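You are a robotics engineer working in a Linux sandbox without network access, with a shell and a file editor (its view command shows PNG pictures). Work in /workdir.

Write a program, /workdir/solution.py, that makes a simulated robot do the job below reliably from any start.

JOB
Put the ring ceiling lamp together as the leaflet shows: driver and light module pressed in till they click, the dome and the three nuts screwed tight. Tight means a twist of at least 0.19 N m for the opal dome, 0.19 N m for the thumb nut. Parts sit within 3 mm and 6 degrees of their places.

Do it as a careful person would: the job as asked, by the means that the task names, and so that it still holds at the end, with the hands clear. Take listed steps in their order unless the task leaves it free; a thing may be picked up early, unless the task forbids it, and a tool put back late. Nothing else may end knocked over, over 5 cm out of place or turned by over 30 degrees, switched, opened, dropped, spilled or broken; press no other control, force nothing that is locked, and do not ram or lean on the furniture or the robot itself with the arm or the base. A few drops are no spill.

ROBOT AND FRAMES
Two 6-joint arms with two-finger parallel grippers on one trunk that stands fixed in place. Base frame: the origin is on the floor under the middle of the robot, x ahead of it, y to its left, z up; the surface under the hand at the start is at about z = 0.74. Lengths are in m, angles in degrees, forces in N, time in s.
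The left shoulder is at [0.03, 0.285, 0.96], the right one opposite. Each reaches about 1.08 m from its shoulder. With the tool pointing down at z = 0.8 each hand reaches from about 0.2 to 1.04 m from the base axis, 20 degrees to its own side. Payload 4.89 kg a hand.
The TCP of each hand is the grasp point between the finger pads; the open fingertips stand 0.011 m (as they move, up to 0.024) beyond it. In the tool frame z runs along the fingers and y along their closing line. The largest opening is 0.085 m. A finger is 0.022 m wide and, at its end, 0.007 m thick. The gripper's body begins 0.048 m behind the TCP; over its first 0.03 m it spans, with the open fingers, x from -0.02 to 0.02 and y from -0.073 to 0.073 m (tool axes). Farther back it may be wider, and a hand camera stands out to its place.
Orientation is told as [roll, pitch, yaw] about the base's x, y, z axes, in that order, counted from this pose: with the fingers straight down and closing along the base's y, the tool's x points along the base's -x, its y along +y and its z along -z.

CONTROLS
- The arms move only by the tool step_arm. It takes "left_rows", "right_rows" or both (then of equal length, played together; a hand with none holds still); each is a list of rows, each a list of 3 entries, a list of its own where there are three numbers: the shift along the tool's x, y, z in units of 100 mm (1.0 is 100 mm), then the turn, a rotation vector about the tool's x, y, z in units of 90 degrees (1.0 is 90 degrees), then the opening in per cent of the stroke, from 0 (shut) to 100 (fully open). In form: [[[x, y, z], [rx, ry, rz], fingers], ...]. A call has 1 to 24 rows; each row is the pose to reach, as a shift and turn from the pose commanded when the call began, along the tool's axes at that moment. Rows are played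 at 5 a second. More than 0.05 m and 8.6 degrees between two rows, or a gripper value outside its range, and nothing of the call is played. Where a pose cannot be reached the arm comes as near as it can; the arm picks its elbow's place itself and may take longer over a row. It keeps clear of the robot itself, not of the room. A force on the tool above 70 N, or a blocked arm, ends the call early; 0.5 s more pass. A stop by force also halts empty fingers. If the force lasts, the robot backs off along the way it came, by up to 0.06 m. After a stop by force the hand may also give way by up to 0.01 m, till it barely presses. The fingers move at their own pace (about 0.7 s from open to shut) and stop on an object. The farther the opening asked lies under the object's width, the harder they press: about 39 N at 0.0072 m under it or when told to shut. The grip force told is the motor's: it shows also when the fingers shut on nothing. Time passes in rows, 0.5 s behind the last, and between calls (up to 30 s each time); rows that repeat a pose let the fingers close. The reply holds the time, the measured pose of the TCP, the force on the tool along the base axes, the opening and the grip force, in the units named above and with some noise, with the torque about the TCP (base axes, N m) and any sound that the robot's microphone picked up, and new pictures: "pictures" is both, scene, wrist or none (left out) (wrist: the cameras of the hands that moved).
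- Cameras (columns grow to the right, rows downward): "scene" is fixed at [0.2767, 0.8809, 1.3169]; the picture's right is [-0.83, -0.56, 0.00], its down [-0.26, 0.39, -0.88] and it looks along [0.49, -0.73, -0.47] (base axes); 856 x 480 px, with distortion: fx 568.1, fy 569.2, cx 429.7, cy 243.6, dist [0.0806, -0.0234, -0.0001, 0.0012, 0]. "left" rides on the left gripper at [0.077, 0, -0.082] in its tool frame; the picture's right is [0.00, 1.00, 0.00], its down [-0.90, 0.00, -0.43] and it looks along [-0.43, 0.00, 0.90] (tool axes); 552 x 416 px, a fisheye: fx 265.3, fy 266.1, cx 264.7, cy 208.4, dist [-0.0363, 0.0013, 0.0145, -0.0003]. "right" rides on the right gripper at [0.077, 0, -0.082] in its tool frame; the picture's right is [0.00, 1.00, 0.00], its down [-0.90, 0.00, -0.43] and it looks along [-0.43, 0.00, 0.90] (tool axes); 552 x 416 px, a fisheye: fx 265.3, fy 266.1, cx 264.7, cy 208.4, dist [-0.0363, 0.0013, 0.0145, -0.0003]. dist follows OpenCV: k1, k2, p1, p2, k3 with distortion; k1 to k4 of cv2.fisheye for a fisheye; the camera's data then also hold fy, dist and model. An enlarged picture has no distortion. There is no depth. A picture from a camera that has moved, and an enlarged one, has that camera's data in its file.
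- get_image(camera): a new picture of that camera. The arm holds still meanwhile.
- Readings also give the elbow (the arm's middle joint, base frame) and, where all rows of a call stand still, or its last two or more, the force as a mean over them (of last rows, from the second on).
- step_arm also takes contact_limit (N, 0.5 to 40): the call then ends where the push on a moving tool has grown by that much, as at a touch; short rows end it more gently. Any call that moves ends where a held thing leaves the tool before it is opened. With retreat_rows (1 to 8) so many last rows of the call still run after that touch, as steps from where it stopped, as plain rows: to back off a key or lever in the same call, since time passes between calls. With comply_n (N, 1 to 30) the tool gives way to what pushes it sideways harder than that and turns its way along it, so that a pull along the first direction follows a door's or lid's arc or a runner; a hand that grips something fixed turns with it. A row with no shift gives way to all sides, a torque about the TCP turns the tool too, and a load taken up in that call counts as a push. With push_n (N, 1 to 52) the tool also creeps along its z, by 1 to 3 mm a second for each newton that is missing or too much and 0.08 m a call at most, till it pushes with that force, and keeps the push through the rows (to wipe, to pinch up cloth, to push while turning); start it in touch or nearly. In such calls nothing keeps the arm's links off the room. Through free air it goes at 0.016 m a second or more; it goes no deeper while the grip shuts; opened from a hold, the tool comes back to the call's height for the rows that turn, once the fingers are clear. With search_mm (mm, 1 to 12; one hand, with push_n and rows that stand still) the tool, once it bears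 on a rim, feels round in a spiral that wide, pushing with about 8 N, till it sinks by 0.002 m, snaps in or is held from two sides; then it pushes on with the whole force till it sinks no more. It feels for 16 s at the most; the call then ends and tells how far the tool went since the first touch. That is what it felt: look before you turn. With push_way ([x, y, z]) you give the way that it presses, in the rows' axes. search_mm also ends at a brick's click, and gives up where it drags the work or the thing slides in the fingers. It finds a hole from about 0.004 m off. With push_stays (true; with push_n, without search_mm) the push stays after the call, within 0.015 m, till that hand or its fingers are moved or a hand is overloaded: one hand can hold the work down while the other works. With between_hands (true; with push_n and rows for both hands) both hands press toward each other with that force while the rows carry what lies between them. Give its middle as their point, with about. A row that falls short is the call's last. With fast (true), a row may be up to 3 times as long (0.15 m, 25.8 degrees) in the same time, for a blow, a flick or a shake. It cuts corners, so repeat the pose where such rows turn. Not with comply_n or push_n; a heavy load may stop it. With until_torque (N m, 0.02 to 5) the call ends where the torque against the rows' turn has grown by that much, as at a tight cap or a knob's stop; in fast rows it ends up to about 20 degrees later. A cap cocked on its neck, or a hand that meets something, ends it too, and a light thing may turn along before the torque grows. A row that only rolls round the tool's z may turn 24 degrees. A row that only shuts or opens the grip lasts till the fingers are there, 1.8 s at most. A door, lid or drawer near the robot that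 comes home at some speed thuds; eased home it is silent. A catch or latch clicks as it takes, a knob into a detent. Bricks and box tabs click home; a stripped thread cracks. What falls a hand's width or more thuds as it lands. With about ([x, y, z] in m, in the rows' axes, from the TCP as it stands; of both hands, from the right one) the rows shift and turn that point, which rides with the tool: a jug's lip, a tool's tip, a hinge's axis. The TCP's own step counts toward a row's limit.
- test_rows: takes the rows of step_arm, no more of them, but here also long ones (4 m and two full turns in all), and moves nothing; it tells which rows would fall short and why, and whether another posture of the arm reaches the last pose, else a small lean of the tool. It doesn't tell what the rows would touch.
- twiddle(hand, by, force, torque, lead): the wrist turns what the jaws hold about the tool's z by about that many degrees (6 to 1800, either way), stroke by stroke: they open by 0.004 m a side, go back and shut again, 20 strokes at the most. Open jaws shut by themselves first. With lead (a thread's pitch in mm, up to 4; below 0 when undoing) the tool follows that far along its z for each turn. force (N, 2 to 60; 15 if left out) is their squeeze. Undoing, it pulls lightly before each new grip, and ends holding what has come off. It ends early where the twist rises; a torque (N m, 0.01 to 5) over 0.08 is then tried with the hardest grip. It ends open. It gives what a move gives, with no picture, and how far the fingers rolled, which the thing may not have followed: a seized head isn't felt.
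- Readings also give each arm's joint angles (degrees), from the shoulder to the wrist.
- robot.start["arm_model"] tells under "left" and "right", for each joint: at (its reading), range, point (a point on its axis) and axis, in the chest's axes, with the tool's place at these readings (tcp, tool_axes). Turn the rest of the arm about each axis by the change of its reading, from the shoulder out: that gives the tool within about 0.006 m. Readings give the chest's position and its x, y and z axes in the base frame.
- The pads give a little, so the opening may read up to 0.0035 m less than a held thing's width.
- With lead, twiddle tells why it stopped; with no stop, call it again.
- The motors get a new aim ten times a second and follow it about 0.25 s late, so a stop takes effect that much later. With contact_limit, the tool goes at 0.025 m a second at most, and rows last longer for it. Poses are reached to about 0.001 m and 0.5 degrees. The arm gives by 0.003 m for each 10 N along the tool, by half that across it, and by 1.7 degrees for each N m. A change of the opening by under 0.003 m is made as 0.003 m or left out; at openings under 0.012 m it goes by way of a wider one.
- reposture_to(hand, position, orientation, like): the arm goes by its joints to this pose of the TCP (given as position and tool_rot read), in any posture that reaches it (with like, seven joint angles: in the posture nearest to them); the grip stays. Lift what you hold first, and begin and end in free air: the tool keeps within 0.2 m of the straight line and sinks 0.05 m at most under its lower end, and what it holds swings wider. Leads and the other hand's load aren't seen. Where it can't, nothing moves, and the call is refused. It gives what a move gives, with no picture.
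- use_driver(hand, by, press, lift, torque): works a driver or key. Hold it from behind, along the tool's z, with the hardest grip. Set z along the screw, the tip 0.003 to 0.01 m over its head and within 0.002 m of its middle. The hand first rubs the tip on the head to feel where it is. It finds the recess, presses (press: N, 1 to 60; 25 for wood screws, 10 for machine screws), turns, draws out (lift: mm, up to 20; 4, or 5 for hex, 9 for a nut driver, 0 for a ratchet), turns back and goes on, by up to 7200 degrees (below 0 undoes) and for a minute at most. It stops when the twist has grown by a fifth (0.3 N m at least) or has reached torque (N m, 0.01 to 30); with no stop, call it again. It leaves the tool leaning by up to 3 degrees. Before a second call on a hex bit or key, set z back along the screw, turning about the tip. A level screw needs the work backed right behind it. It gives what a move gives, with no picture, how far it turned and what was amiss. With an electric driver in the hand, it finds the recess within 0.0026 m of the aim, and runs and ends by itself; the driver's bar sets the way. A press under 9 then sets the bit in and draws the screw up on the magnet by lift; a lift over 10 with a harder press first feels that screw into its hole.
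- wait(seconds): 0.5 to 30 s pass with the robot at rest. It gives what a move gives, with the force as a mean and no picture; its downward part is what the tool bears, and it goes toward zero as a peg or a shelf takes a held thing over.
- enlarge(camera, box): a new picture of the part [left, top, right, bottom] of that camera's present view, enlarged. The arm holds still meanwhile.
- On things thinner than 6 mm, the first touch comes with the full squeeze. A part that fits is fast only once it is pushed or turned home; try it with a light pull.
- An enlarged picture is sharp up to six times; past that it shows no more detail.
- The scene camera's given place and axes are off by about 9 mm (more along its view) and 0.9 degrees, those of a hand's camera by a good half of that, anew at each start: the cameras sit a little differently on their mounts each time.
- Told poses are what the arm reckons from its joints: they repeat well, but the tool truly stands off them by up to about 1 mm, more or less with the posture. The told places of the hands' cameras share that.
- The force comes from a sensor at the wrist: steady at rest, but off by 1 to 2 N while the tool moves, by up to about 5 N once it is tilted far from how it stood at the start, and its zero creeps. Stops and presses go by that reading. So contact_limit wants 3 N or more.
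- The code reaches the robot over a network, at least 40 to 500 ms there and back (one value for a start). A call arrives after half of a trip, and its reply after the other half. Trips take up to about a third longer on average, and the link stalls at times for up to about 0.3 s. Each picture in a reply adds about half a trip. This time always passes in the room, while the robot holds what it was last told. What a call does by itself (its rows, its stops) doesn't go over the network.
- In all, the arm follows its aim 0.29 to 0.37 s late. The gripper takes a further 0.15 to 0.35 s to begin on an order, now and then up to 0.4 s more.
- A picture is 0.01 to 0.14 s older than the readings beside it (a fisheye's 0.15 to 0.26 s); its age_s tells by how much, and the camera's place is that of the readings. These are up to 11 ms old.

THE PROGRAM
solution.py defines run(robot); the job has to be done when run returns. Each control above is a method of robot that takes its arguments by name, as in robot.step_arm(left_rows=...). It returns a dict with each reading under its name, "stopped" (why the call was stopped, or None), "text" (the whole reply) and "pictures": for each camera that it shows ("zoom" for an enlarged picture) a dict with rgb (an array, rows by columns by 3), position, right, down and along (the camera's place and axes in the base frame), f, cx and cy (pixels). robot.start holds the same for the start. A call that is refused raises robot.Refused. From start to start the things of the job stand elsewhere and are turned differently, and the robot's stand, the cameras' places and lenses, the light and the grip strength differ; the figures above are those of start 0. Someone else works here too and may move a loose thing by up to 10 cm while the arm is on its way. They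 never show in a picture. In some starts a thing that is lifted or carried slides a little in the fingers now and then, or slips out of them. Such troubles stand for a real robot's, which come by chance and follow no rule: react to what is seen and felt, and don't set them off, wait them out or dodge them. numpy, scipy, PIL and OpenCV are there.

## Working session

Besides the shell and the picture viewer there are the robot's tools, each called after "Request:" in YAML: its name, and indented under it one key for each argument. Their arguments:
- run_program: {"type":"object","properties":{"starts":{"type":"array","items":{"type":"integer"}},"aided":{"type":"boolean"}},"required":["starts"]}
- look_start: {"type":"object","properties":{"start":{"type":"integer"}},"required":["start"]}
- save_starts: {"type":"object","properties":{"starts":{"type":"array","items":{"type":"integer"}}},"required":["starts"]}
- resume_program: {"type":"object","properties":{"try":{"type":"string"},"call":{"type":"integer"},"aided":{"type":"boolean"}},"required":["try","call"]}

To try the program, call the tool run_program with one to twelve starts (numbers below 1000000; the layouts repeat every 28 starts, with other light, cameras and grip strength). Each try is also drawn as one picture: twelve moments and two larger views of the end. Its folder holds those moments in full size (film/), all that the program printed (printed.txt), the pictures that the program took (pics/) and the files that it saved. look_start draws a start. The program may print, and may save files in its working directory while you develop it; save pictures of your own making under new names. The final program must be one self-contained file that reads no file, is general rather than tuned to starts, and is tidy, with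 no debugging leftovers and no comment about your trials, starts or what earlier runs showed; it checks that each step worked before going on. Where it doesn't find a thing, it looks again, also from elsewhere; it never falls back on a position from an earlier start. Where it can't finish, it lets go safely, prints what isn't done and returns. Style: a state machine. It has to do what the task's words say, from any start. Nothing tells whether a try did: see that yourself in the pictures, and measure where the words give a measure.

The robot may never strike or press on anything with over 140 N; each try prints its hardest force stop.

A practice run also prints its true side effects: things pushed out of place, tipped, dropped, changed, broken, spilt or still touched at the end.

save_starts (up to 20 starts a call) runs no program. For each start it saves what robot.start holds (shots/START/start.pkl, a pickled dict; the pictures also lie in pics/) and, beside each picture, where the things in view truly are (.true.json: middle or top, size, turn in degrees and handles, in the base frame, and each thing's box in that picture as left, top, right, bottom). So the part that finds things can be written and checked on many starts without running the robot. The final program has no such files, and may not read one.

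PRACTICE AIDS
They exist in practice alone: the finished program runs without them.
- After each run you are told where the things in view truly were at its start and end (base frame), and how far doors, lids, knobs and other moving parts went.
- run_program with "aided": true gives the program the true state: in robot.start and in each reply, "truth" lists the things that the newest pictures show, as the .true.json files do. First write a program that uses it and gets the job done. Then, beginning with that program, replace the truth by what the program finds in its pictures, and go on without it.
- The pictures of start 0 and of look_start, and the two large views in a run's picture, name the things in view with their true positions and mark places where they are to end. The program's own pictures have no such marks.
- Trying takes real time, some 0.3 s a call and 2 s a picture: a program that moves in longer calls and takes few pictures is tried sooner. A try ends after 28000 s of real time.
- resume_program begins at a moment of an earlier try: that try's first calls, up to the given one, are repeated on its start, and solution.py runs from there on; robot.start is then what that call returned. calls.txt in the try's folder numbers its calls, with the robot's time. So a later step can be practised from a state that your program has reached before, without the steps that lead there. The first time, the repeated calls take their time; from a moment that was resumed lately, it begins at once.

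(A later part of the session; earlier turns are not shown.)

Request:
run_program:
  starts: [1,5,7,10,12,13]
  aided: true

```text
start 1: the program ran to its end; ended at 485 s after 322 calls; force stops 0; side effects: ringlamp dome is still touched; picture: runs/027_start1/film.png
truly, at the start (base frame, m): lamp canopy middle [0.693, 0.139, 0.796], turned -91.0 degrees; cover plate middle [0.843, 0.368, 0.748], turned -88.0 degrees; small light ring middle [0.703, 0.579, 0.754], turned 90.0 degrees; large light ring middle [0.695, -0.274, 0.754], turned -158.0 degrees; spacer sleeve middle [0.906, 0.244, 0.753], turned 91.0 degrees; spacer sleeve middle [0.657, 0.292, 0.753], turned -136.0 degrees; spacer sleeve middle [0.604, 0.278, 0.753], turned 23.0 degrees; lamp driver middle [0.547, 0.068, 0.75], turned 69.0 degrees; light module middle [0.729, 0.006, 0.752], turned 86.0 degrees; opal dome middle [0.875, 0.068, 0.76], turned -80.0 degrees; thumb nut middle [0.598, -0.004, 0.749], turned -26.0 degrees; thumb nut middle [0.854, 0.138, 0.749], turned 100.0 degrees; thumb nut middle [0.764, -0.067, 0.749], turned 158.0 degrees
truly, at the end (base frame, m): lamp canopy middle [0.693, 0.139, 0.796], turned -91.0 degrees; cover plate middle [0.692, 0.138, 0.776], turned -90.0 degrees; small light ring middle [0.703, 0.579, 0.754], turned 90.0 degrees; large light ring middle [0.695, -0.274, 0.754], turned -158.0 degrees; spacer sleeve middle [0.906, 0.244, 0.753], turned 91.0 degrees; spacer sleeve middle [0.657, 0.292, 0.753], turned -136.0 degrees; spacer sleeve middle [0.604, 0.278, 0.753], turned 23.0 degrees; light module middle [0.692, 0.139, 0.783], turned 106.0 degrees; opal dome middle [0.612, -0.048, 0.899], turned 179.0 degrees; thumb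 nut middle [0.597, -0.003, 0.749], turned -26.0 degrees; thumb nut middle [0.854, 0.138, 0.749], turned 100.0 degrees; thumb nut middle [0.764, -0.067, 0.749], turned 158.0 degrees
Not done: dome, small ring, sleeve, sleeve, sleeve, large ring, nut, nut, nut
done 3 t485 cpu46 survey2 look11 pick9 recove10 lower3 press2 set_do9

start 5: the program ran to its end; ended at 1066 s after 709 calls; force stops 0; side effects: ringlamp dome is still touched; picture: runs/027_start5/film.png
truly, at the start (base frame, m): lamp canopy middle [0.784, 0.029, 0.796], turned -93.0 degrees; cover plate middle [0.934, 0.255, 0.748], turned -97.0 degrees; small light ring middle [0.843, 0.395, 0.754], turned -103.0 degrees; large light ring middle [0.832, -0.356, 0.754], turned 35.0 degrees; spacer sleeve middle [0.643, -0.085, 0.753], turned 85.0 degrees; spacer sleeve middle [0.584, -0.021, 0.753], turned 116.0 degrees; spacer sleeve middle [0.835, -0.089, 0.753], turned -65.0 degrees; lamp driver middle [0.737, 0.159, 0.75], turned -5.0 degrees; light module middle [0.577, -0.079, 0.752], turned -25.0 degrees; opal dome middle [0.951, 0.057, 0.76], turned 43.0 degrees; thumb nut middle [0.799, -0.135, 0.749], turned 77.0 degrees; thumb nut middle [0.954, -0.136, 0.749], turned 23.0 degrees; thumb nut middle [0.904, -0.082, 0.749], turned 165.0 degrees
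truly, at the end (base frame, m): lamp canopy middle [0.784, 0.029, 0.796], turned -93.0 degrees; cover plate middle [0.783, 0.027, 0.776], turned -93.0 degrees; small light ring middle [0.798, 0.46, 0.754], turned -104.0 degrees; large light ring middle [0.832, -0.356, 0.754], turned 35.0 degrees; spacer sleeve middle [0.643, -0.085, 0.753], turned 85.0 degrees; spacer sleeve middle [0.584, -0.021, 0.753], turned 116.0 degrees; spacer sleeve middle [0.835, -0.089, 0.753], turned -65.0 degrees; light module middle [0.783, 0.028, 0.783], turned 34.0 degrees; opal dome middle [0.759, 0.223, 0.895], turned -154.0 degrees; thumb nut middle [0.799, -0.135, 0.749], turned 77.0 degrees; thumb nut middle [0.954, -0.136, 0.749], turned 23.0 degrees; thumb nut middle [0.904, -0.082, 0.749], turned 165.0 degrees
Not done: dome, small ring, sleeve, sleeve, sleeve, large ring, nut, nut, nut
done 3 t1065 cpu75 survey2 look35 pick22 recove9 set_do24 lower3 press2

start 7: the program ran to its end; ended at 806 s after 476 calls; force stops 0; side effects: none; picture: runs/027_start7/film.png
truly, at the start (base frame, m): lamp canopy middle [0.766, 0.113, 0.796], turned -87.0 degrees; cover plate middle [0.892, 0.475, 0.748], turned 23.0 degrees; small light ring middle [0.656, 0.388, 0.754], turned -95.0 degrees; large light ring middle [0.734, -0.302, 0.754], turned 98.0 degrees; spacer sleeve middle [0.581, 0.209, 0.753], turned 44.0 degrees; spacer sleeve middle [0.573, 0.16, 0.753], turned 17.0 degrees; spacer sleeve middle [0.825, -0.014, 0.753], turned -69.0 degrees; lamp driver middle [0.657, -0.068, 0.75], turned 82.0 degrees; light module middle [0.896, -0.047, 0.752], turned -88.0 degrees; opal dome middle [0.941, 0.031, 0.76], turned -114.0 degrees; thumb nut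 middle [0.952, -0.049, 0.749], turned 139.0 degrees; thumb nut middle [0.931, -0.153, 0.749], turned 93.0 degrees; thumb nut middle [0.536, 0.064, 0.749], turned 167.0 degrees
truly, at the end (base frame, m): lamp canopy middle [0.766, 0.113, 0.796], turned -87.0 degrees; cover plate middle [0.767, 0.113, 0.776], turned 33.0 degrees; small light ring middle [0.656, 0.388, 0.754], turned -95.0 degrees; large light ring middle [0.734, -0.302, 0.754], turned 98.0 degrees; spacer sleeve middle [0.581, 0.209, 0.753], turned 44.0 degrees; spacer sleeve middle [0.573, 0.16, 0.753], turned 17.0 degrees; spacer sleeve middle [0.825, -0.014, 0.753], turned -69.0 degrees; light module middle [0.572, -0.04, 0.76], turned 0.0 degrees; opal dome middle [0.941, 0.031, 0.76], turned -114.0 degrees; thumb nut middle [0.952, -0.049, 0.749], turned 139.0 degrees; thumb nut middle [0.931, -0.153, 0.749], turned 93.0 degrees; thumb nut middle [0.536, 0.064, 0.749], turned 167.0 degrees
Not done: light module, dome, small ring, sleeve, sleeve, sleeve, large ring, nut, nut, nut
done 2 t806 cpu95 survey4 look36 pick11 recove2 set_do6 lower2 press1

start 10: the program ran to its end; ended at 724 s after 473 calls; force stops 0; side effects: ringlamp dome is still touched; picture: runs/027_start10/film.png
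truly, at the start (base frame, m): lamp canopy middle [0.701, 0.173, 0.796], turned 95.0 degrees; cover plate middle [0.953, 0.319, 0.748], turned -99.0 degrees; small light ring middle [0.739, 0.446, 0.754], turned -90.0 degrees; large light ring middle [0.654, -0.264, 0.754], turned -69.0 degrees; spacer sleeve middle [0.659, 0.038, 0.753], turned -171.0 degrees; spacer sleeve middle [0.902, 0.156, 0.753], turned 151.0 degrees; spacer sleeve middle [0.582, 0.268, 0.753], turned -94.0 degrees; lamp driver middle [0.581, 0.357, 0.75], turned 89.0 degrees; light module middle [0.54, 0.144, 0.752], turned 77.0 degrees; opal dome middle [0.894, -0.065, 0.76], turned 78.0 degrees; thumb nut middle [0.757, -0.018, 0.749], turned -118.0 degrees; thumb nut middle [0.487, 0.074, 0.749], turned 82.0 degrees; thumb nut middle [0.917, 0.109, 0.749], turned 78.0 degrees
truly, at the end (base frame, m): lamp canopy middle [0.701, 0.173, 0.796], turned 95.0 degrees; cover plate middle [0.701, 0.172, 0.776], turned -25.0 degrees; small light ring middle [0.739, 0.446, 0.754], turned -90.0 degrees; large light ring middle [0.654, -0.264, 0.754], turned -69.0 degrees; spacer sleeve middle [0.659, 0.038, 0.753], turned -171.0 degrees; spacer sleeve middle [0.902, 0.156, 0.753], turned 151.0 degrees; spacer sleeve middle [0.582, 0.268, 0.753], turned -94.0 degrees; light module middle [0.701, 0.172, 0.783], turned 92.0 degrees; opal dome middle [0.557, -0.082, 0.899], turned -172.0 degrees; thumb nut middle [0.757, -0.018, 0.749], turned -118.0 degrees; thumb nut middle [0.487, 0.074, 0.749], turned 82.0 degrees; thumb nut middle [0.917, 0.109, 0.749], turned 78.0 degrees
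Not done: dome, small ring, sleeve, sleeve, sleeve, large ring, nut, nut, nut
done 3 t724 cpu55 survey2 look19 pick14 recove10 lower3 press2 set_do15

start 12: the program ran to its end; ended at 529 s after 337 calls; force stops 0; side effects: none; picture: runs/027_start12/film.png
truly, at the start (base frame, m): lamp canopy middle [0.688, 0.152, 0.796], turned -90.0 degrees; cover plate middle [0.887, 0.373, 0.748], turned -91.0 degrees; small light ring middle [0.588, 0.542, 0.754], turned -163.0 degrees; large light ring middle [0.699, -0.232, 0.754], turned -35.0 degrees; spacer sleeve middle [0.495, 0.319, 0.753], turned 72.0 degrees; spacer sleeve middle [0.74, 0.319, 0.753], turned 118.0 degrees; spacer sleeve middle [0.571, 0.085, 0.753], turned 130.0 degrees; lamp driver middle [0.634, 0.313, 0.75], turned 63.0 degrees; light module middle [0.554, 0.239, 0.752], turned -33.0 degrees; opal dome middle [0.853, 0.054, 0.76], turned -5.0 degrees; thumb nut middle [0.543, 0.011, 0.749], turned -113.0 degrees; thumb nut middle [0.823, 0.237, 0.749], turned 35.0 degrees; thumb nut middle [0.74, 0.024, 0.749], turned 110.0 degrees
truly, at the end (base frame, m): lamp canopy middle [0.688, 0.152, 0.796], turned -90.0 degrees; cover plate middle [0.688, 0.151, 0.776], turned -90.0 degrees; small light ring middle [0.688, 0.153, 0.786], turned 150.0 degrees; large light ring middle [0.699, -0.232, 0.754], turned -35.0 degrees; spacer sleeve middle [0.755, 0.153, 0.807], turned 69.0 degrees; spacer sleeve middle [0.827, 0.376, 0.748], turned -82.0 degrees; spacer sleeve middle [0.571, 0.085, 0.753], turned 130.0 degrees; opal dome middle [0.688, 0.152, 0.793], turned -89.0 degrees; thumb nut middle [0.543, 0.011, 0.749], turned -113.0 degrees; thumb nut middle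 [0.823, 0.237, 0.749], turned 35.0 degrees; thumb nut middle [0.74, 0.024, 0.749], turned 110.0 degrees
Not done: sleeve, sleeve, large ring, nut, nut, nut
done 6 t529 cpu43 survey2 look9 pick8 lower6 press2 recove1

start 13: the program ran to its end; ended at 749 s after 431 calls; force stops 0; side effects: none; picture: runs/027_start13/film.png
truly, at the start (base frame, m): lamp canopy middle [0.76, 0.046, 0.796], turned 78.0 degrees; cover plate middle [0.85, 0.249, 0.748], turned -90.0 degrees; small light ring middle [0.689, 0.481, 0.754], turned 72.0 degrees; large light ring middle [0.616, -0.292, 0.754], turned 169.0 degrees; spacer sleeve middle [0.631, 0.026, 0.753], turned 161.0 degrees; spacer sleeve middle [0.594, -0.005, 0.753], turned 10.0 degrees; spacer sleeve middle [0.516, 0.067, 0.753], turned -132.0 degrees; lamp driver middle [0.6, 0.157, 0.75], turned 62.0 degrees; light module middle [0.477, 0.15, 0.752], turned 143.0 degrees; opal dome middle [0.845, -0.12, 0.76], turned -96.0 degrees; thumb nut middle [0.837, -0.194, 0.749], turned 109.0 degrees; thumb nut middle [0.571, -0.061, 0.749], turned -171.0 degrees; thumb nut middle [0.485, -0.051, 0.749], turned -139.0 degrees
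truly, at the end (base frame, m): lamp canopy middle [0.76, 0.046, 0.796], turned 78.0 degrees; cover plate middle [0.759, 0.045, 0.776], turned -163.0 degrees; small light ring middle [0.759, 0.046, 0.786], turned 78.0 degrees; large light ring middle [0.616, -0.292, 0.754], turned 169.0 degrees; spacer sleeve middle [0.631, 0.026, 0.753], turned 161.0 degrees; spacer sleeve middle [0.695, 0.059, 0.807], turned -33.0 degrees; spacer sleeve middle [0.544, 0.054, 0.748], turned -119.0 degrees; opal dome middle [0.76, 0.046, 0.793], turned -119.0 degrees; thumb nut middle [0.52, -0.12, 0.749], turned 108.0 degrees; thumb nut middle [0.571, -0.061, 0.749], turned -171.0 degrees; thumb nut middle [0.485, -0.051, 0.749], turned -139.0 degrees
Not done: sleeve, sleeve, large ring, nut, nut, nut
done 6 t749 cpu51 survey2 look11 pick11 lower6 press2 recove3 set_do2
```

```bash
cd /workdir; wc -l src/*.py; ls runs | tail -20
```

```text
  111 src/a_head.py
  395 src/b_shapes.py
  319 src/c_view.py
  167 src/d_find.py
  194 src/e_hand.py
  184 src/f_bench.py
  559 src/g_job.py
 1929 total
025_start13
025_start29
025_start3
025_start30
025_start31
025_start32
025_start35
025_start37
025_start38
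025_start4
025_start9
026_start3
026_start32
026_start4
027_start1
027_start10
027_start12
027_start13
027_start5
027_start7
```

```bash
cd /workdir; cat src/g_job.py
```

```text
# ---------------------------------------------------------------------------------------------
# The state machine
# ---------------------------------------------------------------------------------------------

class State(enum.Enum):
    """Each state is named after the method of Job that does its work and returns the next state."""
    SURVEY = enum.auto()        # look over the table
    CALIBRATE = enum.auto()     # find where the cameras sit on the hands
    CHOOSE = enum.auto()        # decide which thing to handle next
    DRAW_LAMP = enum.auto()     # slide the lamp to within reach
    LOOK = enum.auto()          # make sure of a thing from close by
    PICK = enum.auto()          # grip it and lift it
    SET_DOWN = enum.auto()      # stand it on a free place
    ALIGN = enum.auto()         # bring it over its seat
    LOWER = enum.auto()         # lower it until it rests
    PRESS = enum.auto()         # press it till it clicks
    TURN = enum.auto()          # screw it in by one stroke
    REGRIP = enum.auto()        # let go, roll the wrist back and grip again
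    TIGHTEN = enum.auto()       # screw it to its torque
    RELEASE = enum.auto()       # let go and draw the hand out
    INSPECT = enum.auto()       # find the lamp and see that the part sits
    RECOVER = enum.auto()       # get clear after a move was stopped
    FINISH = enum.auto()        # let go of anything held and take the hands away
    END = enum.auto()


PATIENCE = collections.defaultdict(lambda: 30, {State.SURVEY: 6, State.CALIBRATE: 6, State.DRAW_LAMP: 6,
                                                State.LOWER: 8, State.PRESS: 4, State.RECOVER: 8})

# Where the TCP goes to look over the table, and how far it leans outward there.
OUTLOOKS = [("left", (0.55, 0.42, 1.08), 0), ("left", (0.82, 0.36, 1.03), 10), ("left", (0.8, 0.03, 1.03), 12),
            ("left", (0.6, -0.12, 1.05), 8)]
MORE_OUTLOOKS = [("left", (0.5, 0.1, 1.05), 0), ("left", (0.75, 0.65, 1.0), 10), ("left", (0.85, 0.2, 0.98), 20),
                 ("right", (0.85, -0.15, 0.98), 20), ("right", (0.6, -0.35, 1.05), 0)]


class Job:
    """Builds the lamp. A state that is entered too often for one step ends the job."""

    def __init__(self, robot):
        self.robot = robot
        self.left, self.right = Hand(robot, "left"), Hand(robot, "right")
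        self.hand = self.left               # the hand at work
        self.bench = Bench(self.left.shoulder)
        self.done = 0                       # how many steps are done
        self.thing = None                   # the thing being handled
        self.aside = False                  # whether it is only to be moved out of the way
        self.grasp = None                   # how it is gripped
        self.held = None                    # its pose in the tool frame, while it is gripped
        self.target = None                  # the tool's pose with the part in its seat
        self.begin_step()

    def begin_step(self):
        self.visits = collections.Counter()
        self.surveys = 0                    # how often the table was searched for this step's part
        self.brought = False                # whether the part was carried over the lamp
        self.misses = 0                     # how often it would not go in from this grip
        self.placed = False                 # whether it was left in the lamp
        self.fixed = False                  # whether it has clicked or is tight
        self.turned = 0.0                   # how far it is screwed in
        self.snug = False                   # whether its thread has begun to resist

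    def run(self, state=State.SURVEY):
        while state is not State.END:
            self.visits[state] += 1
            if self.visits[state] > PATIENCE[state]:
                state = State.FINISH
            state = self.enter(state)
        if self.done < len(STEPS):
            print("Not done:", ", ".join(step.shape.name for step in STEPS[self.done:]))

    def enter(self, state):
        try:
            return getattr(self, state.name.lower())()
        except (Stopped, self.robot.Refused):
            return State.END if state is State.FINISH else State.RECOVER

    @property
    def step(self):
        return STEPS[self.done]

    @property
    def missing(self):
        """The shapes that are still on the table."""
        shapes = [CANOPY] * (self.bench.lamp is None) + [step.shape for step in STEPS[self.done:]]
        return list(dict.fromkeys(shapes))

    @property
    def ceiling(self):
        return self.bench.table + TRAVEL

    # Moves and looks that several states share ------------------------------------------------

    def travel(self, hand, target):
        """Goes up, across and down."""
        way = [hand.aim.at_height(self.ceiling)] * bool(hand.aim.p[2] < self.ceiling - 0.005)
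        way += [target.at_height(self.ceiling)] * bool(target.p[2] < self.ceiling - 0.005)
        hand.move(*way, target)

    def park(self, hand):
        if not hand.parked:
            self.travel(hand, tool_pose([0.42, 0.6 * hand.side, 1.08], 0.0))
            hand.parked = True

    def use(self, hand):
        """Takes the other hand out of the way."""
        self.park(self.right if hand is self.left else self.left)
        self.hand = hand
        return hand

    def look_from(self, hand, pose, points=None):
        if hand.aim.p[2] < self.ceiling - 0.005:
            hand.move(hand.aim.at_height(self.ceiling))
        if self.held is None:
            hand.asked = STROKE
        self.travel(hand, pose)
        return hand.view(points)

    def measure_hold(self):
        """Sees how the thing sits in the fingers."""
        hand, shape = self.hand, self.thing.shape
        if not hand.holds(self.grasp.width):
            raise Stopped
        view = hand.view(None if shape.wheel else (hand.pose @ self.held).out(shape.bounds(0.008)))
        found = spot_held(view, shape, self.held)
        if found.share > 0.5:
            self.held = view.tool.inverse() @ found.pose

    def let_go(self, slack):
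        hand = self.hand
        hand.fingers(max(hand.opening, self.grasp.width) + slack)
        self.held = None

    def find_lamp(self, view, reach, steps):
        """The lamp's pose from the parts on it, made exact by its studs' bare ends; None if it isn't there.

        Only the clip tells the thirds of a turn apart; without it the lamp is taken to have turned least.
        """
        lamp, before = Lamp(STEPS[:steps]), self.bench.lamp.pose
        others = [(self.thing.shape, view.tool @ self.held)] if self.held else []
        rough = spot(view, lamp, before, reach, others, turned=reach > 0.02, rise=0.0001)
        turned = rough.pose.yaw - before.yaw
        pose = rough.pose.turned((wrap(turned, 120.0) - turned) * UP)
        if steps < 2:
            pose = clip_turn(view, pose, others)
        if lamp.studs.studs:
            exact = fit([view], lamp.studs, pose, [0.001, 0.001, 0.0001, 0.02, 0.02, 0.7], others,
                        windows=(0.0015, 0.001, 0.0007))
            if rough.share > 0.4 and exact.share > 0.6:
                return self.bench.standing(exact.pose)
        return self.bench.standing(pose) if rough.share > 0.55 else None

    def sits(self, view):
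        """Whether the picture shows this step's part in its seat, or resting just above it."""
        step, lamp = self.step, self.bench.lamp
        seat = lamp.pose @ step.seat
        found = spot(view, step.shape, seat, 0.0, [lamp], turned=step.shape is NUT, rise=0.004)
        off, sight = found.pose.p - seat.p, seat.p - view.camera.p
        return (found.share > 0.55 and apart(off, sight * off[2] / sight[2]) < 0.0025 and found.pose.tilt < 5.0
                and -0.005 < off[2] < step.rest - step.seat.p[2] + 0.005)

    def seating(self, near=None):
        """The tool's pose that has the held part in its seat: the handiest one, or the one next to `near`."""
        hand, step, lamp = self.left, self.step, self.bench.lamp.pose
        seat, poses = lamp @ step.seat, []
        for yaw in step.yaws:
            axes = tool_pose(MIDDLE, lamp.yaw + yaw).R
            tilt = lean_of(axes @ self.held.R[:, 2])
            axes = turn(-tilt * (np.linalg.norm(tilt) > 2.0)) @ axes
            poses.append(Pose(seat.p - axes @ self.held.p, axes))
        if not step.yaws:
            poses = [seat.turned(angle * UP) @ self.held.inverse() for angle in np.arange(0.0, 360.0, step.shape.period)]
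        if near:
            return min(poses, key=lambda pose: np.linalg.norm(pose.R - near.R))
        wanted = 150.0 if step.thread else 0.0
        return min(poses, key=lambda pose: abs(hand.roll(pose) - wanted) / 300 + hand.stretch(pose) * 3
                   + 9 * (not hand.reaches(pose.at_height(self.ceiling))))

    def twist(self, angle, pace, **options):
        """Turns the gripped part clockwise about its own axis; tells whether a stop ended the turn."""
        hand = self.left
        start, part = hand.roll(hand.pose), hand.aim @ self.held
        count = int(np.ceil(abs(angle) / pace))
        poses = [hand.aim.turned(-angle * k / count * part.R[:, 2], part.p) for k in range(1, count + 1)]
        free = hand.play(poses, **options)
        self.turned += start - hand.roll(hand.pose)
        return not free

    # The states -------------------------------------------------------------------------------

    def survey(self):
        self.surveys += 1
        for thing in self.bench.things:
            thing.sure, thing.failed_looks = False, 0
        for name, point, lean in OUTLOOKS + MORE_OUTLOOKS * (self.surveys > 1):
            hand = self.use(getattr(self, name))
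            pose = hand.facing(np.array(point), lean, 40.0 * wrap(self.surveys - 1, 3))
            self.bench.note(self.look_from(hand, pose), self.missing)
        return State.CHOOSE if self.left.calibrated and self.right.calibrated else State.CALIBRATE

    def calibrate(self):
        hand, shape = (self.right, LARGE_RING) if self.left.calibrated else (self.left, CANOPY)
        thing = next(iter(self.bench.candidates(shape)), None)
        if thing is None:
            return State.SURVEY
        self.use(hand)
        height, views = (0.19 if shape is CANOPY else 0.21), []
        for aside, lean in ((0.0, 15), (90.0, 0), (-100.0, 0)):
            pose = hand.viewpoint(thing.pose.p, height, aside, lean, -0.03)
            views.append(self.look_from(hand, pose, thing.pose.out(shape.bounds(0.02)) if shape is CANOPY else None))
            if len(views) == 1:
                mount, found = first_sight(views[0], shape, thing.pose, hand.mount)
                if found.share < 0.4:
                    return State.SURVEY
                thing.pose = self.bench.standing(found.pose)
        mount, found = calibrate(views, shape, thing.pose, mount)
        if found.share < 0.55:
            return State.SURVEY
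        hand.mount, hand.calibrated = mount, True
        thing.pose, thing.sure = self.bench.standing(found.pose), True
        if shape is not CANOPY:
            return State.CHOOSE
        self.bench = Bench(hand.shoulder, Thing(Lamp([]), clip_turn(views[0], thing.pose), 1.0, True))
        self.surveys = 0
        return State.SURVEY

    def choose(self):
        bench = self.bench
        if self.done == len(STEPS):
            return State.FINISH
        bench.things = [thing for thing in bench.things if any(map(thing.may_be, self.missing))]
        blocking = bench.in_the_way(self.left, STEPS[:self.done + 1])
        if not blocking and bench.lamp_shift().any():
            return State.DRAW_LAMP
        candidates = bench.candidates(self.step.shape, -0.3 - 0.3 * self.surveys)
        if not blocking and candidates and self.step.shape is PLATE:
            blocking = bench.lying_on(candidates[0])
        if not blocking + candidates:
            return State.SURVEY
        self.thing, self.aside = (blocking + candidates)[0], bool(blocking)
        return State.LOOK

    def draw_lamp(self):
        hand, lamp, shift = self.use(self.left), self.bench.lamp, self.bench.lamp_shift()
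        shift, self.bench.goal = unit(shift) * min(np.linalg.norm(shift), 0.07), None
        stud = max(lamp.pose.out(lamp.shape.studs.studs), key=lambda point: point @ shift)
        grip = hand.facing(stud + (STUD_TOP - 0.008 + fingertip(2 * STUD_RADIUS)) * UP, 0, 90.0)
        hand.asked = 0.04
        self.travel(hand, grip.at_height(self.ceiling))
        if hand.go(grip, step=0.005, contact_limit=5):
            hand.fingers(0.0)
            if hand.opening > STUD_RADIUS:
                hand.go(hand.aim.shifted(shift), step=0.005)
        hand.fingers(0.04)
        return State.INSPECT

    def look(self):
        bench, thing = self.bench, self.thing
        left, right = (apart(thing.pose.p, hand.shoulder) for hand in (self.left, self.right))
        hand = self.use(self.left if left < max(0.97, right + 0.2) else self.right)
        height, aside = (0.22 if thing.shape.wheel else TRAVEL), 70.0 * thing.failed_looks
        view = self.look_from(hand, hand.viewpoint(thing.pose.p, height, aside))
        bench.note(view, self.missing)
        thing = min((other for other in bench.things if other.is_at(thing)), default=None,
                    key=lambda other: apart(other.pose.p, thing.pose.p))
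        if thing is None:
            return State.CHOOSE
        shapes, others = [thing.shape], bench.others(thing, sure=True)
        if not thing.shape.wheel:
            view = hand.view(thing.pose.out((DRIVER if thing.shape.colour == GREY else NUT).bounds(0.025)))
            shapes = [shape for shape in self.missing if not shape.wheel and shape.colour == thing.shape.colour]
        found = identify(view, shapes, bench.standing(thing.pose).p, 0.016 + 0.016 * thing.failed_looks, others)
        if thing.sure and thing.shape in ON_SIDE:
            known = spot(view, thing.shape, thing.pose, 0.008, others, turned=False)
            found = known if known.share > found.share - 0.08 else found
        if found.share < found.shape.proof - 0.025 * self.surveys:
            thing.sure = False
            thing.failed_looks += 1
            return State.CHOOSE
        thing.shape, thing.pose, thing.sure, thing.quality = found.shape, found.pose, True, max(thing.quality, 0.0)
        self.thing = thing
        wanted = thing.shape.part is self.step.shape and not (thing.shape is PLATE and bench.lying_on(thing))
        return State.PICK if wanted or self.aside else State.CHOOSE

    def pick(self):
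        bench, thing = self.bench, self.thing
        grasp = self.grasp = bench.plan((self.left, self.right), thing, not self.aside or thing.shape in TIPPED)
        if grasp is None:
            return self.make_room()
        hand = self.use(grasp.hand)
        hand.asked = max(grasp.opening, 0.06)
        self.travel(hand, grasp.pose.at_height(self.ceiling))
        if Pose(R=grasp.pose.R @ DOWN).tilt > 20.0:
            hand.move(grasp.pose.shifted(0.07 * UP))
        points = thing.pose.out(thing.shape.bounds(0.012))
        view = hand.view(None if thing.shape.wheel else points)
        found = spot(view, thing.shape, thing.pose, 0.005, bench.others(thing, sure=True), turned=False)
        if found.share < 0.5 and found.count > 20:
            thing.sure = False
            return State.LOOK
        moved = found.pose.p - thing.pose.p
        grip = grasp.pose.shifted(moved * [1, 1, 0])
        thing.pose, hand.asked = found.pose, grasp.opening
        hand.move(grip.shifted(0.05 * UP))
        if not hand.go(grip, step=0.005, contact_limit=6):
            thing.sure = False
            return State.LOOK
        hand.settle(grip)
        hand.fingers(0.0)
        if not hand.holds(grasp.width):
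            self.let_go(0.016)
            thing.sure = False
            return State.LOOK
        self.held = hand.pose.inverse() @ thing.pose
        bench.things.remove(thing)
        hand.move(hand.aim.shifted(0.045 * UP), step=0.015)
        self.measure_hold()
        if grasp.final and thing.shape in TIPPED:
            thing.shape, self.held, grasp.final = thing.shape.righted, thing.shape.turned_up(self.held), False
        return State.ALIGN if grasp.final else State.SET_DOWN

    def make_room(self):
        """Chooses what to shift when no hand can get at the thing: its nearest neighbour or the lamp."""
        bench, thing, hands = self.bench, self.thing, (self.left, self.right)
        neighbours = [other for other in bench.likely() if other is not thing]
        if neighbours and bench.with_lamp(bench.lamp.shape).plan(hands, thing, False):
            self.thing = min(neighbours, key=lambda other: apart(other.pose.p, thing.pose.p) - other.shape.radius)
            self.aside = True
            return State.LOOK
        if not bench.uncover(hands, thing):
            thing.failed_looks = 2
        return State.CHOOSE

    def set_down(self):
        hand, bench, thing = self.hand, self.bench, self.thing
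        place = bench.free_place(thing, hand, self.left, self.held)
        if place is None:
            return State.FINISH
        self.travel(hand, bench.raised(hand, place @ self.held.inverse()).shifted(0.02 * UP))
        self.measure_hold()
        tool = bench.raised(hand, place @ self.held.inverse())
        hand.move(tool.shifted(0.012 * UP))
        if hand.go(tool.shifted(0.004 * UP), step=0.004, contact_limit=4):
            hand.go(tool.shifted(-0.006 * UP), step=0.001, contact_limit=4)
        self.let_go(0.016)
        hand.move(hand.aim.shifted(0.03 * UP), step=0.01)
        thing.pose = place
        bench.things.append(thing)
        missed, self.misses, self.brought = self.misses, 0, False
        return State.INSPECT if missed else State.CHOOSE

    def align(self):
        hand, bench = self.left, self.bench
        self.target = self.seating()
        if bench.lamp_shift().any() or Pose(R=self.target.R @ DOWN).tilt > 5.0 or self.misses >= 2:
            return State.SET_DOWN
        self.brought = True
        self.travel(hand, self.target.at_height(self.ceiling))
        self.measure_hold()
        self.target = self.seating(self.target)
        if Pose(R=self.target.R @ DOWN).tilt > 5.0:
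            return State.SET_DOWN
        if self.step.shape is not PLATE:
            lamp = self.find_lamp(hand.view(), 0.005, self.done)
            if lamp is None:
                return State.INSPECT
            moved = (bench.lamp.pose @ self.step.seat).inverse() @ lamp @ self.step.seat
            if np.linalg.norm(moved.p) > 0.001 or abs(moved.yaw) > 1.5:
                bench.lamp.pose = lamp
        return State.LOWER

    def lower(self):
        hand, step = self.left, self.step

        def above(foot):
            return self.target.shifted((foot - step.seat.p[2]) * UP)

        def sink(foot, pace):
            """Lets the part find its own way down; tells whether it came that far."""
            return any(hand.go(hand.aim.at_height(above(foot).p[2]), step=pace, contact_limit=8, comply_n=2)
                       for _ in range(2))

        self.target = self.seating(self.target)
        hand.move(self.target.at_height(self.ceiling))
        free = hand.go(above(step.mouth + 0.008), step=0.005, contact_limit=6)
        if free:
            self.measure_hold()
            self.target = self.seating(self.target)
            hand.move(above(step.mouth + 0.004))
            free = sink(max(step.mouth - 0.008, step.rest + 0.002), 0.001)
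        if free and step.shape.wheel:
            before = self.held
            self.measure_hold()
            free, self.held = (before.inverse() @ self.held).tilt < 2.5, before
        if free and (not step.shape.wheel and step.mouth < step.rest + 0.01 or sink(step.rest + 0.002, 0.004)):
            hand.go(hand.aim.at_height(above(step.rest - 0.004).p[2]), step=0.001, contact_limit=6)
        if not step.shape.wheel and above(step.rest + 0.0025).p[2] < hand.pose.p[2] < above(step.mouth + 0.003).p[2]:
            hand.play([hand.aim] * 4, push_n=6, search_mm=3)
            hand.aim, self.fixed = hand.pose, step.clicks and "snap" in hand.reply["text"]
        if not hand.holds(self.grasp.width):
            raise Stopped
        if hand.pose.p[2] > above(step.rest + 0.0025).p[2]:
            self.misses += 1
            hand.go(hand.aim.at_height(self.ceiling), step=0.005, contact_limit=15, comply_n=2)
            return State.ALIGN
        self.placed = True
        if step.thread:
            axis = self.bench.lamp.pose.out(step.seat.p)
            self.held = hand.pose.inverse() @ Pose(axis).at_height(self.bench.table + step.rest)
            return State.TURN
        return State.PRESS if step.clicks else State.RELEASE

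    def press(self):
        hand, step, lamp = self.left, self.step, self.bench.lamp.pose
        top = lamp.out(step.seat.p + (step.shape.height + fingertip(0.0)) * UP)
        if self.held is None:
            home = min((tool_pose(top, lamp.yaw + yaw) for yaw in WINDOWS), key=lambda pose: abs(hand.roll(pose)))
            hand.fingers(0.0)
            self.travel(hand, home.at_height(self.ceiling))
            hand.go(home.shifted(0.012 * UP), step=0.005, contact_limit=5)
            if hand.go(home.shifted(-0.004 * UP), step=0.002, contact_limit=5):
                self.brought = self.placed = False
                return State.INSPECT
        for push in (20, 26) if self.held else (25, 35):
            hand.play([hand.aim] * 8, push_n=push)
            self.fixed |= "snap" in hand.reply["text"]
            if self.fixed:
                break
        if self.held is None:
            self.fixed |= abs(hand.pose.p[2] - top[2]) < 0.001
            hand.move(hand.aim.at_height(self.ceiling), step=0.02)
            return State.INSPECT
        return State.RELEASE

    def turn(self):
        hand, step = self.left, self.step
        first = self.turned == 0
        angle = min(60 * ((hand.roll(hand.aim) + ROLL) // 60), 120 if first and step.shape is NUT else 300)
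        if step.shape is NUT:
            self.snug = self.twist(angle, 8.0 if first else 23.0, push_n=4, until_torque=0.15)
        else:
            self.snug = self.twist(angle, 8.0, push_n=6, until_torque=0.19)
        if not hand.holds(step.shape.width):
            raise Stopped
        if self.snug and self.turned < 0.6 * step.thread:
            self.twist(10.0, 4.0, push_n=4)
            self.snug = hand.reading("torque")[2] > 0.12
        if self.snug and first:
            self.twist(-min(self.turned + 30, ROLL - hand.roll(hand.aim)), 8.0)
            self.turned, self.snug, self.placed = 0.0, False, False
            self.misses += 1
            hand.go(hand.aim.at_height(self.ceiling), step=0.002, contact_limit=6)
            return State.ALIGN
        return State.REGRIP if self.turned < 1.5 * step.thread else State.RELEASE

    def regrip(self):
        hand, step, lamp = self.left, self.step, self.bench.lamp.pose
        shape = step.shape
        foot = np.interp(self.turned, [0.0, step.thread], [step.rest, step.seat.p[2]])
        above = foot + shape.tips + fingertip(shape.width)
        centre = lamp.out(step.seat.p).copy()
        centre[2] = self.bench.table + above
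        grip = max((pose for pose in (tool_pose(centre, lamp.yaw + yaw) for yaw in step.yaws) if hand.reaches(pose)),
                   key=hand.roll)
        lift = 0.03 * (shape is DOME) * UP
        if self.held is None:
            hand.asked = shape.width + shape.slack
            self.travel(hand, grip.at_height(self.ceiling))
        else:
            self.let_go(shape.slack)
            hand.move(hand.aim.shifted(lift), step=0.015)
            angle = hand.roll(grip) - hand.roll(hand.aim)
            count = int(abs(angle) // 23) + 1
            if not hand.play([hand.aim @ Pose(R=spin(-angle * k / count)) for k in range(1, count + 1)]):
                raise Stopped
        if hand.aim.p[2] > grip.p[2] + 0.005:
            hand.move(grip.at_height(hand.aim.p[2]))
            if not hand.go(grip, step=0.005, contact_limit=6):
                raise Stopped
        hand.settle(grip)
        hand.fingers(0.0)
        self.grasp = Grasp(hand, grip, shape.width, True)
        self.held = Pose([0.0, 0.0, above - foot], DOWN)
        if not hand.holds(shape.width):
            return State.RELEASE
        return State.TIGHTEN if self.snug else State.TURN

    def tighten(self):
        """A stop by torque backs the hand off a little, so the last of the twist is given without one."""
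        step = self.step
        self.snug = self.twist(45.0, 3.0, push_n=5, until_torque=step.torque)
        if not self.snug:
            return State.REGRIP
        self.twist(*((80.0, 16.0) if step.shape is NUT else (10.0, 4.0)), push_n=5)
        self.fixed = True
        return State.RELEASE

    def release(self):
        self.let_go(self.step.shape.slack)
        self.left.move(self.left.aim.at_height(self.ceiling), step=0.015)
        return State.INSPECT

    def inspect(self):
        hand, bench, step = self.use(self.left), self.bench, self.step
        steps = self.done + self.placed
        for attempt in range(4):
            pose = hand.viewpoint(bench.lamp.pose.p, 0.21 + 0.03 * attempt, 45.0 * wrap(attempt, 3))
            view = self.look_from(hand, pose, bench.lamp.pose.out(Lamp(STEPS[:steps]).bounds(0.004)))
            lamp = self.find_lamp(view, 0.005, steps)
            if lamp:
                break
            bench.lamp.pose = self.find_lamp(hand.view(), 0.12, steps) or bench.lamp.pose
        else:
            return State.FINISH
        bench.lamp.pose = lamp
        if self.held:
            return State.ALIGN
        self.placed = self.brought and self.sits(view)
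        if not self.placed:
            self.brought, self.fixed, self.turned, self.misses = False, False, 0.0, 0
            return State.CHOOSE
        if (step.clicks or step.thread) and not self.fixed:
            return State.PRESS if step.clicks else State.REGRIP
        self.done += 1
        bench.lamp.shape = Lamp(STEPS[:self.done])
        self.begin_step()
        return State.CHOOSE

    def recover(self):
        hand = self.hand
        hand.rest()
        hand.aim, lost = hand.pose, self.held and not hand.holds(self.grasp.width)
        if self.held and (self.placed or lost):
            self.let_go(self.thing.shape.slack)
        if hand.aim.p[2] < self.ceiling:
            hand.go(hand.aim.at_height(self.ceiling), step=0.005, contact_limit=15)
        if self.held:
            return State.ALIGN if self.grasp.final else State.SET_DOWN
        if lost:
            below = self.bench.standing(hand.pose).p
            self.bench.note(self.look_from(hand, hand.viewpoint(below, 0.24)), self.missing)
        return State.INSPECT if self.bench.lamp else State.SURVEY

    def finish(self):
        if self.held:
            if not self.placed:
                self.set_down()
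            if self.held:
                self.hand.go(self.hand.aim.at_height(self.bench.table), step=0.004, contact_limit=5)
                self.let_go(self.thing.shape.slack)
        for hand in (self.hand, self.left, self.right):
            self.park(hand)
        return State.END


def run(robot):
    Job(robot).run()
```

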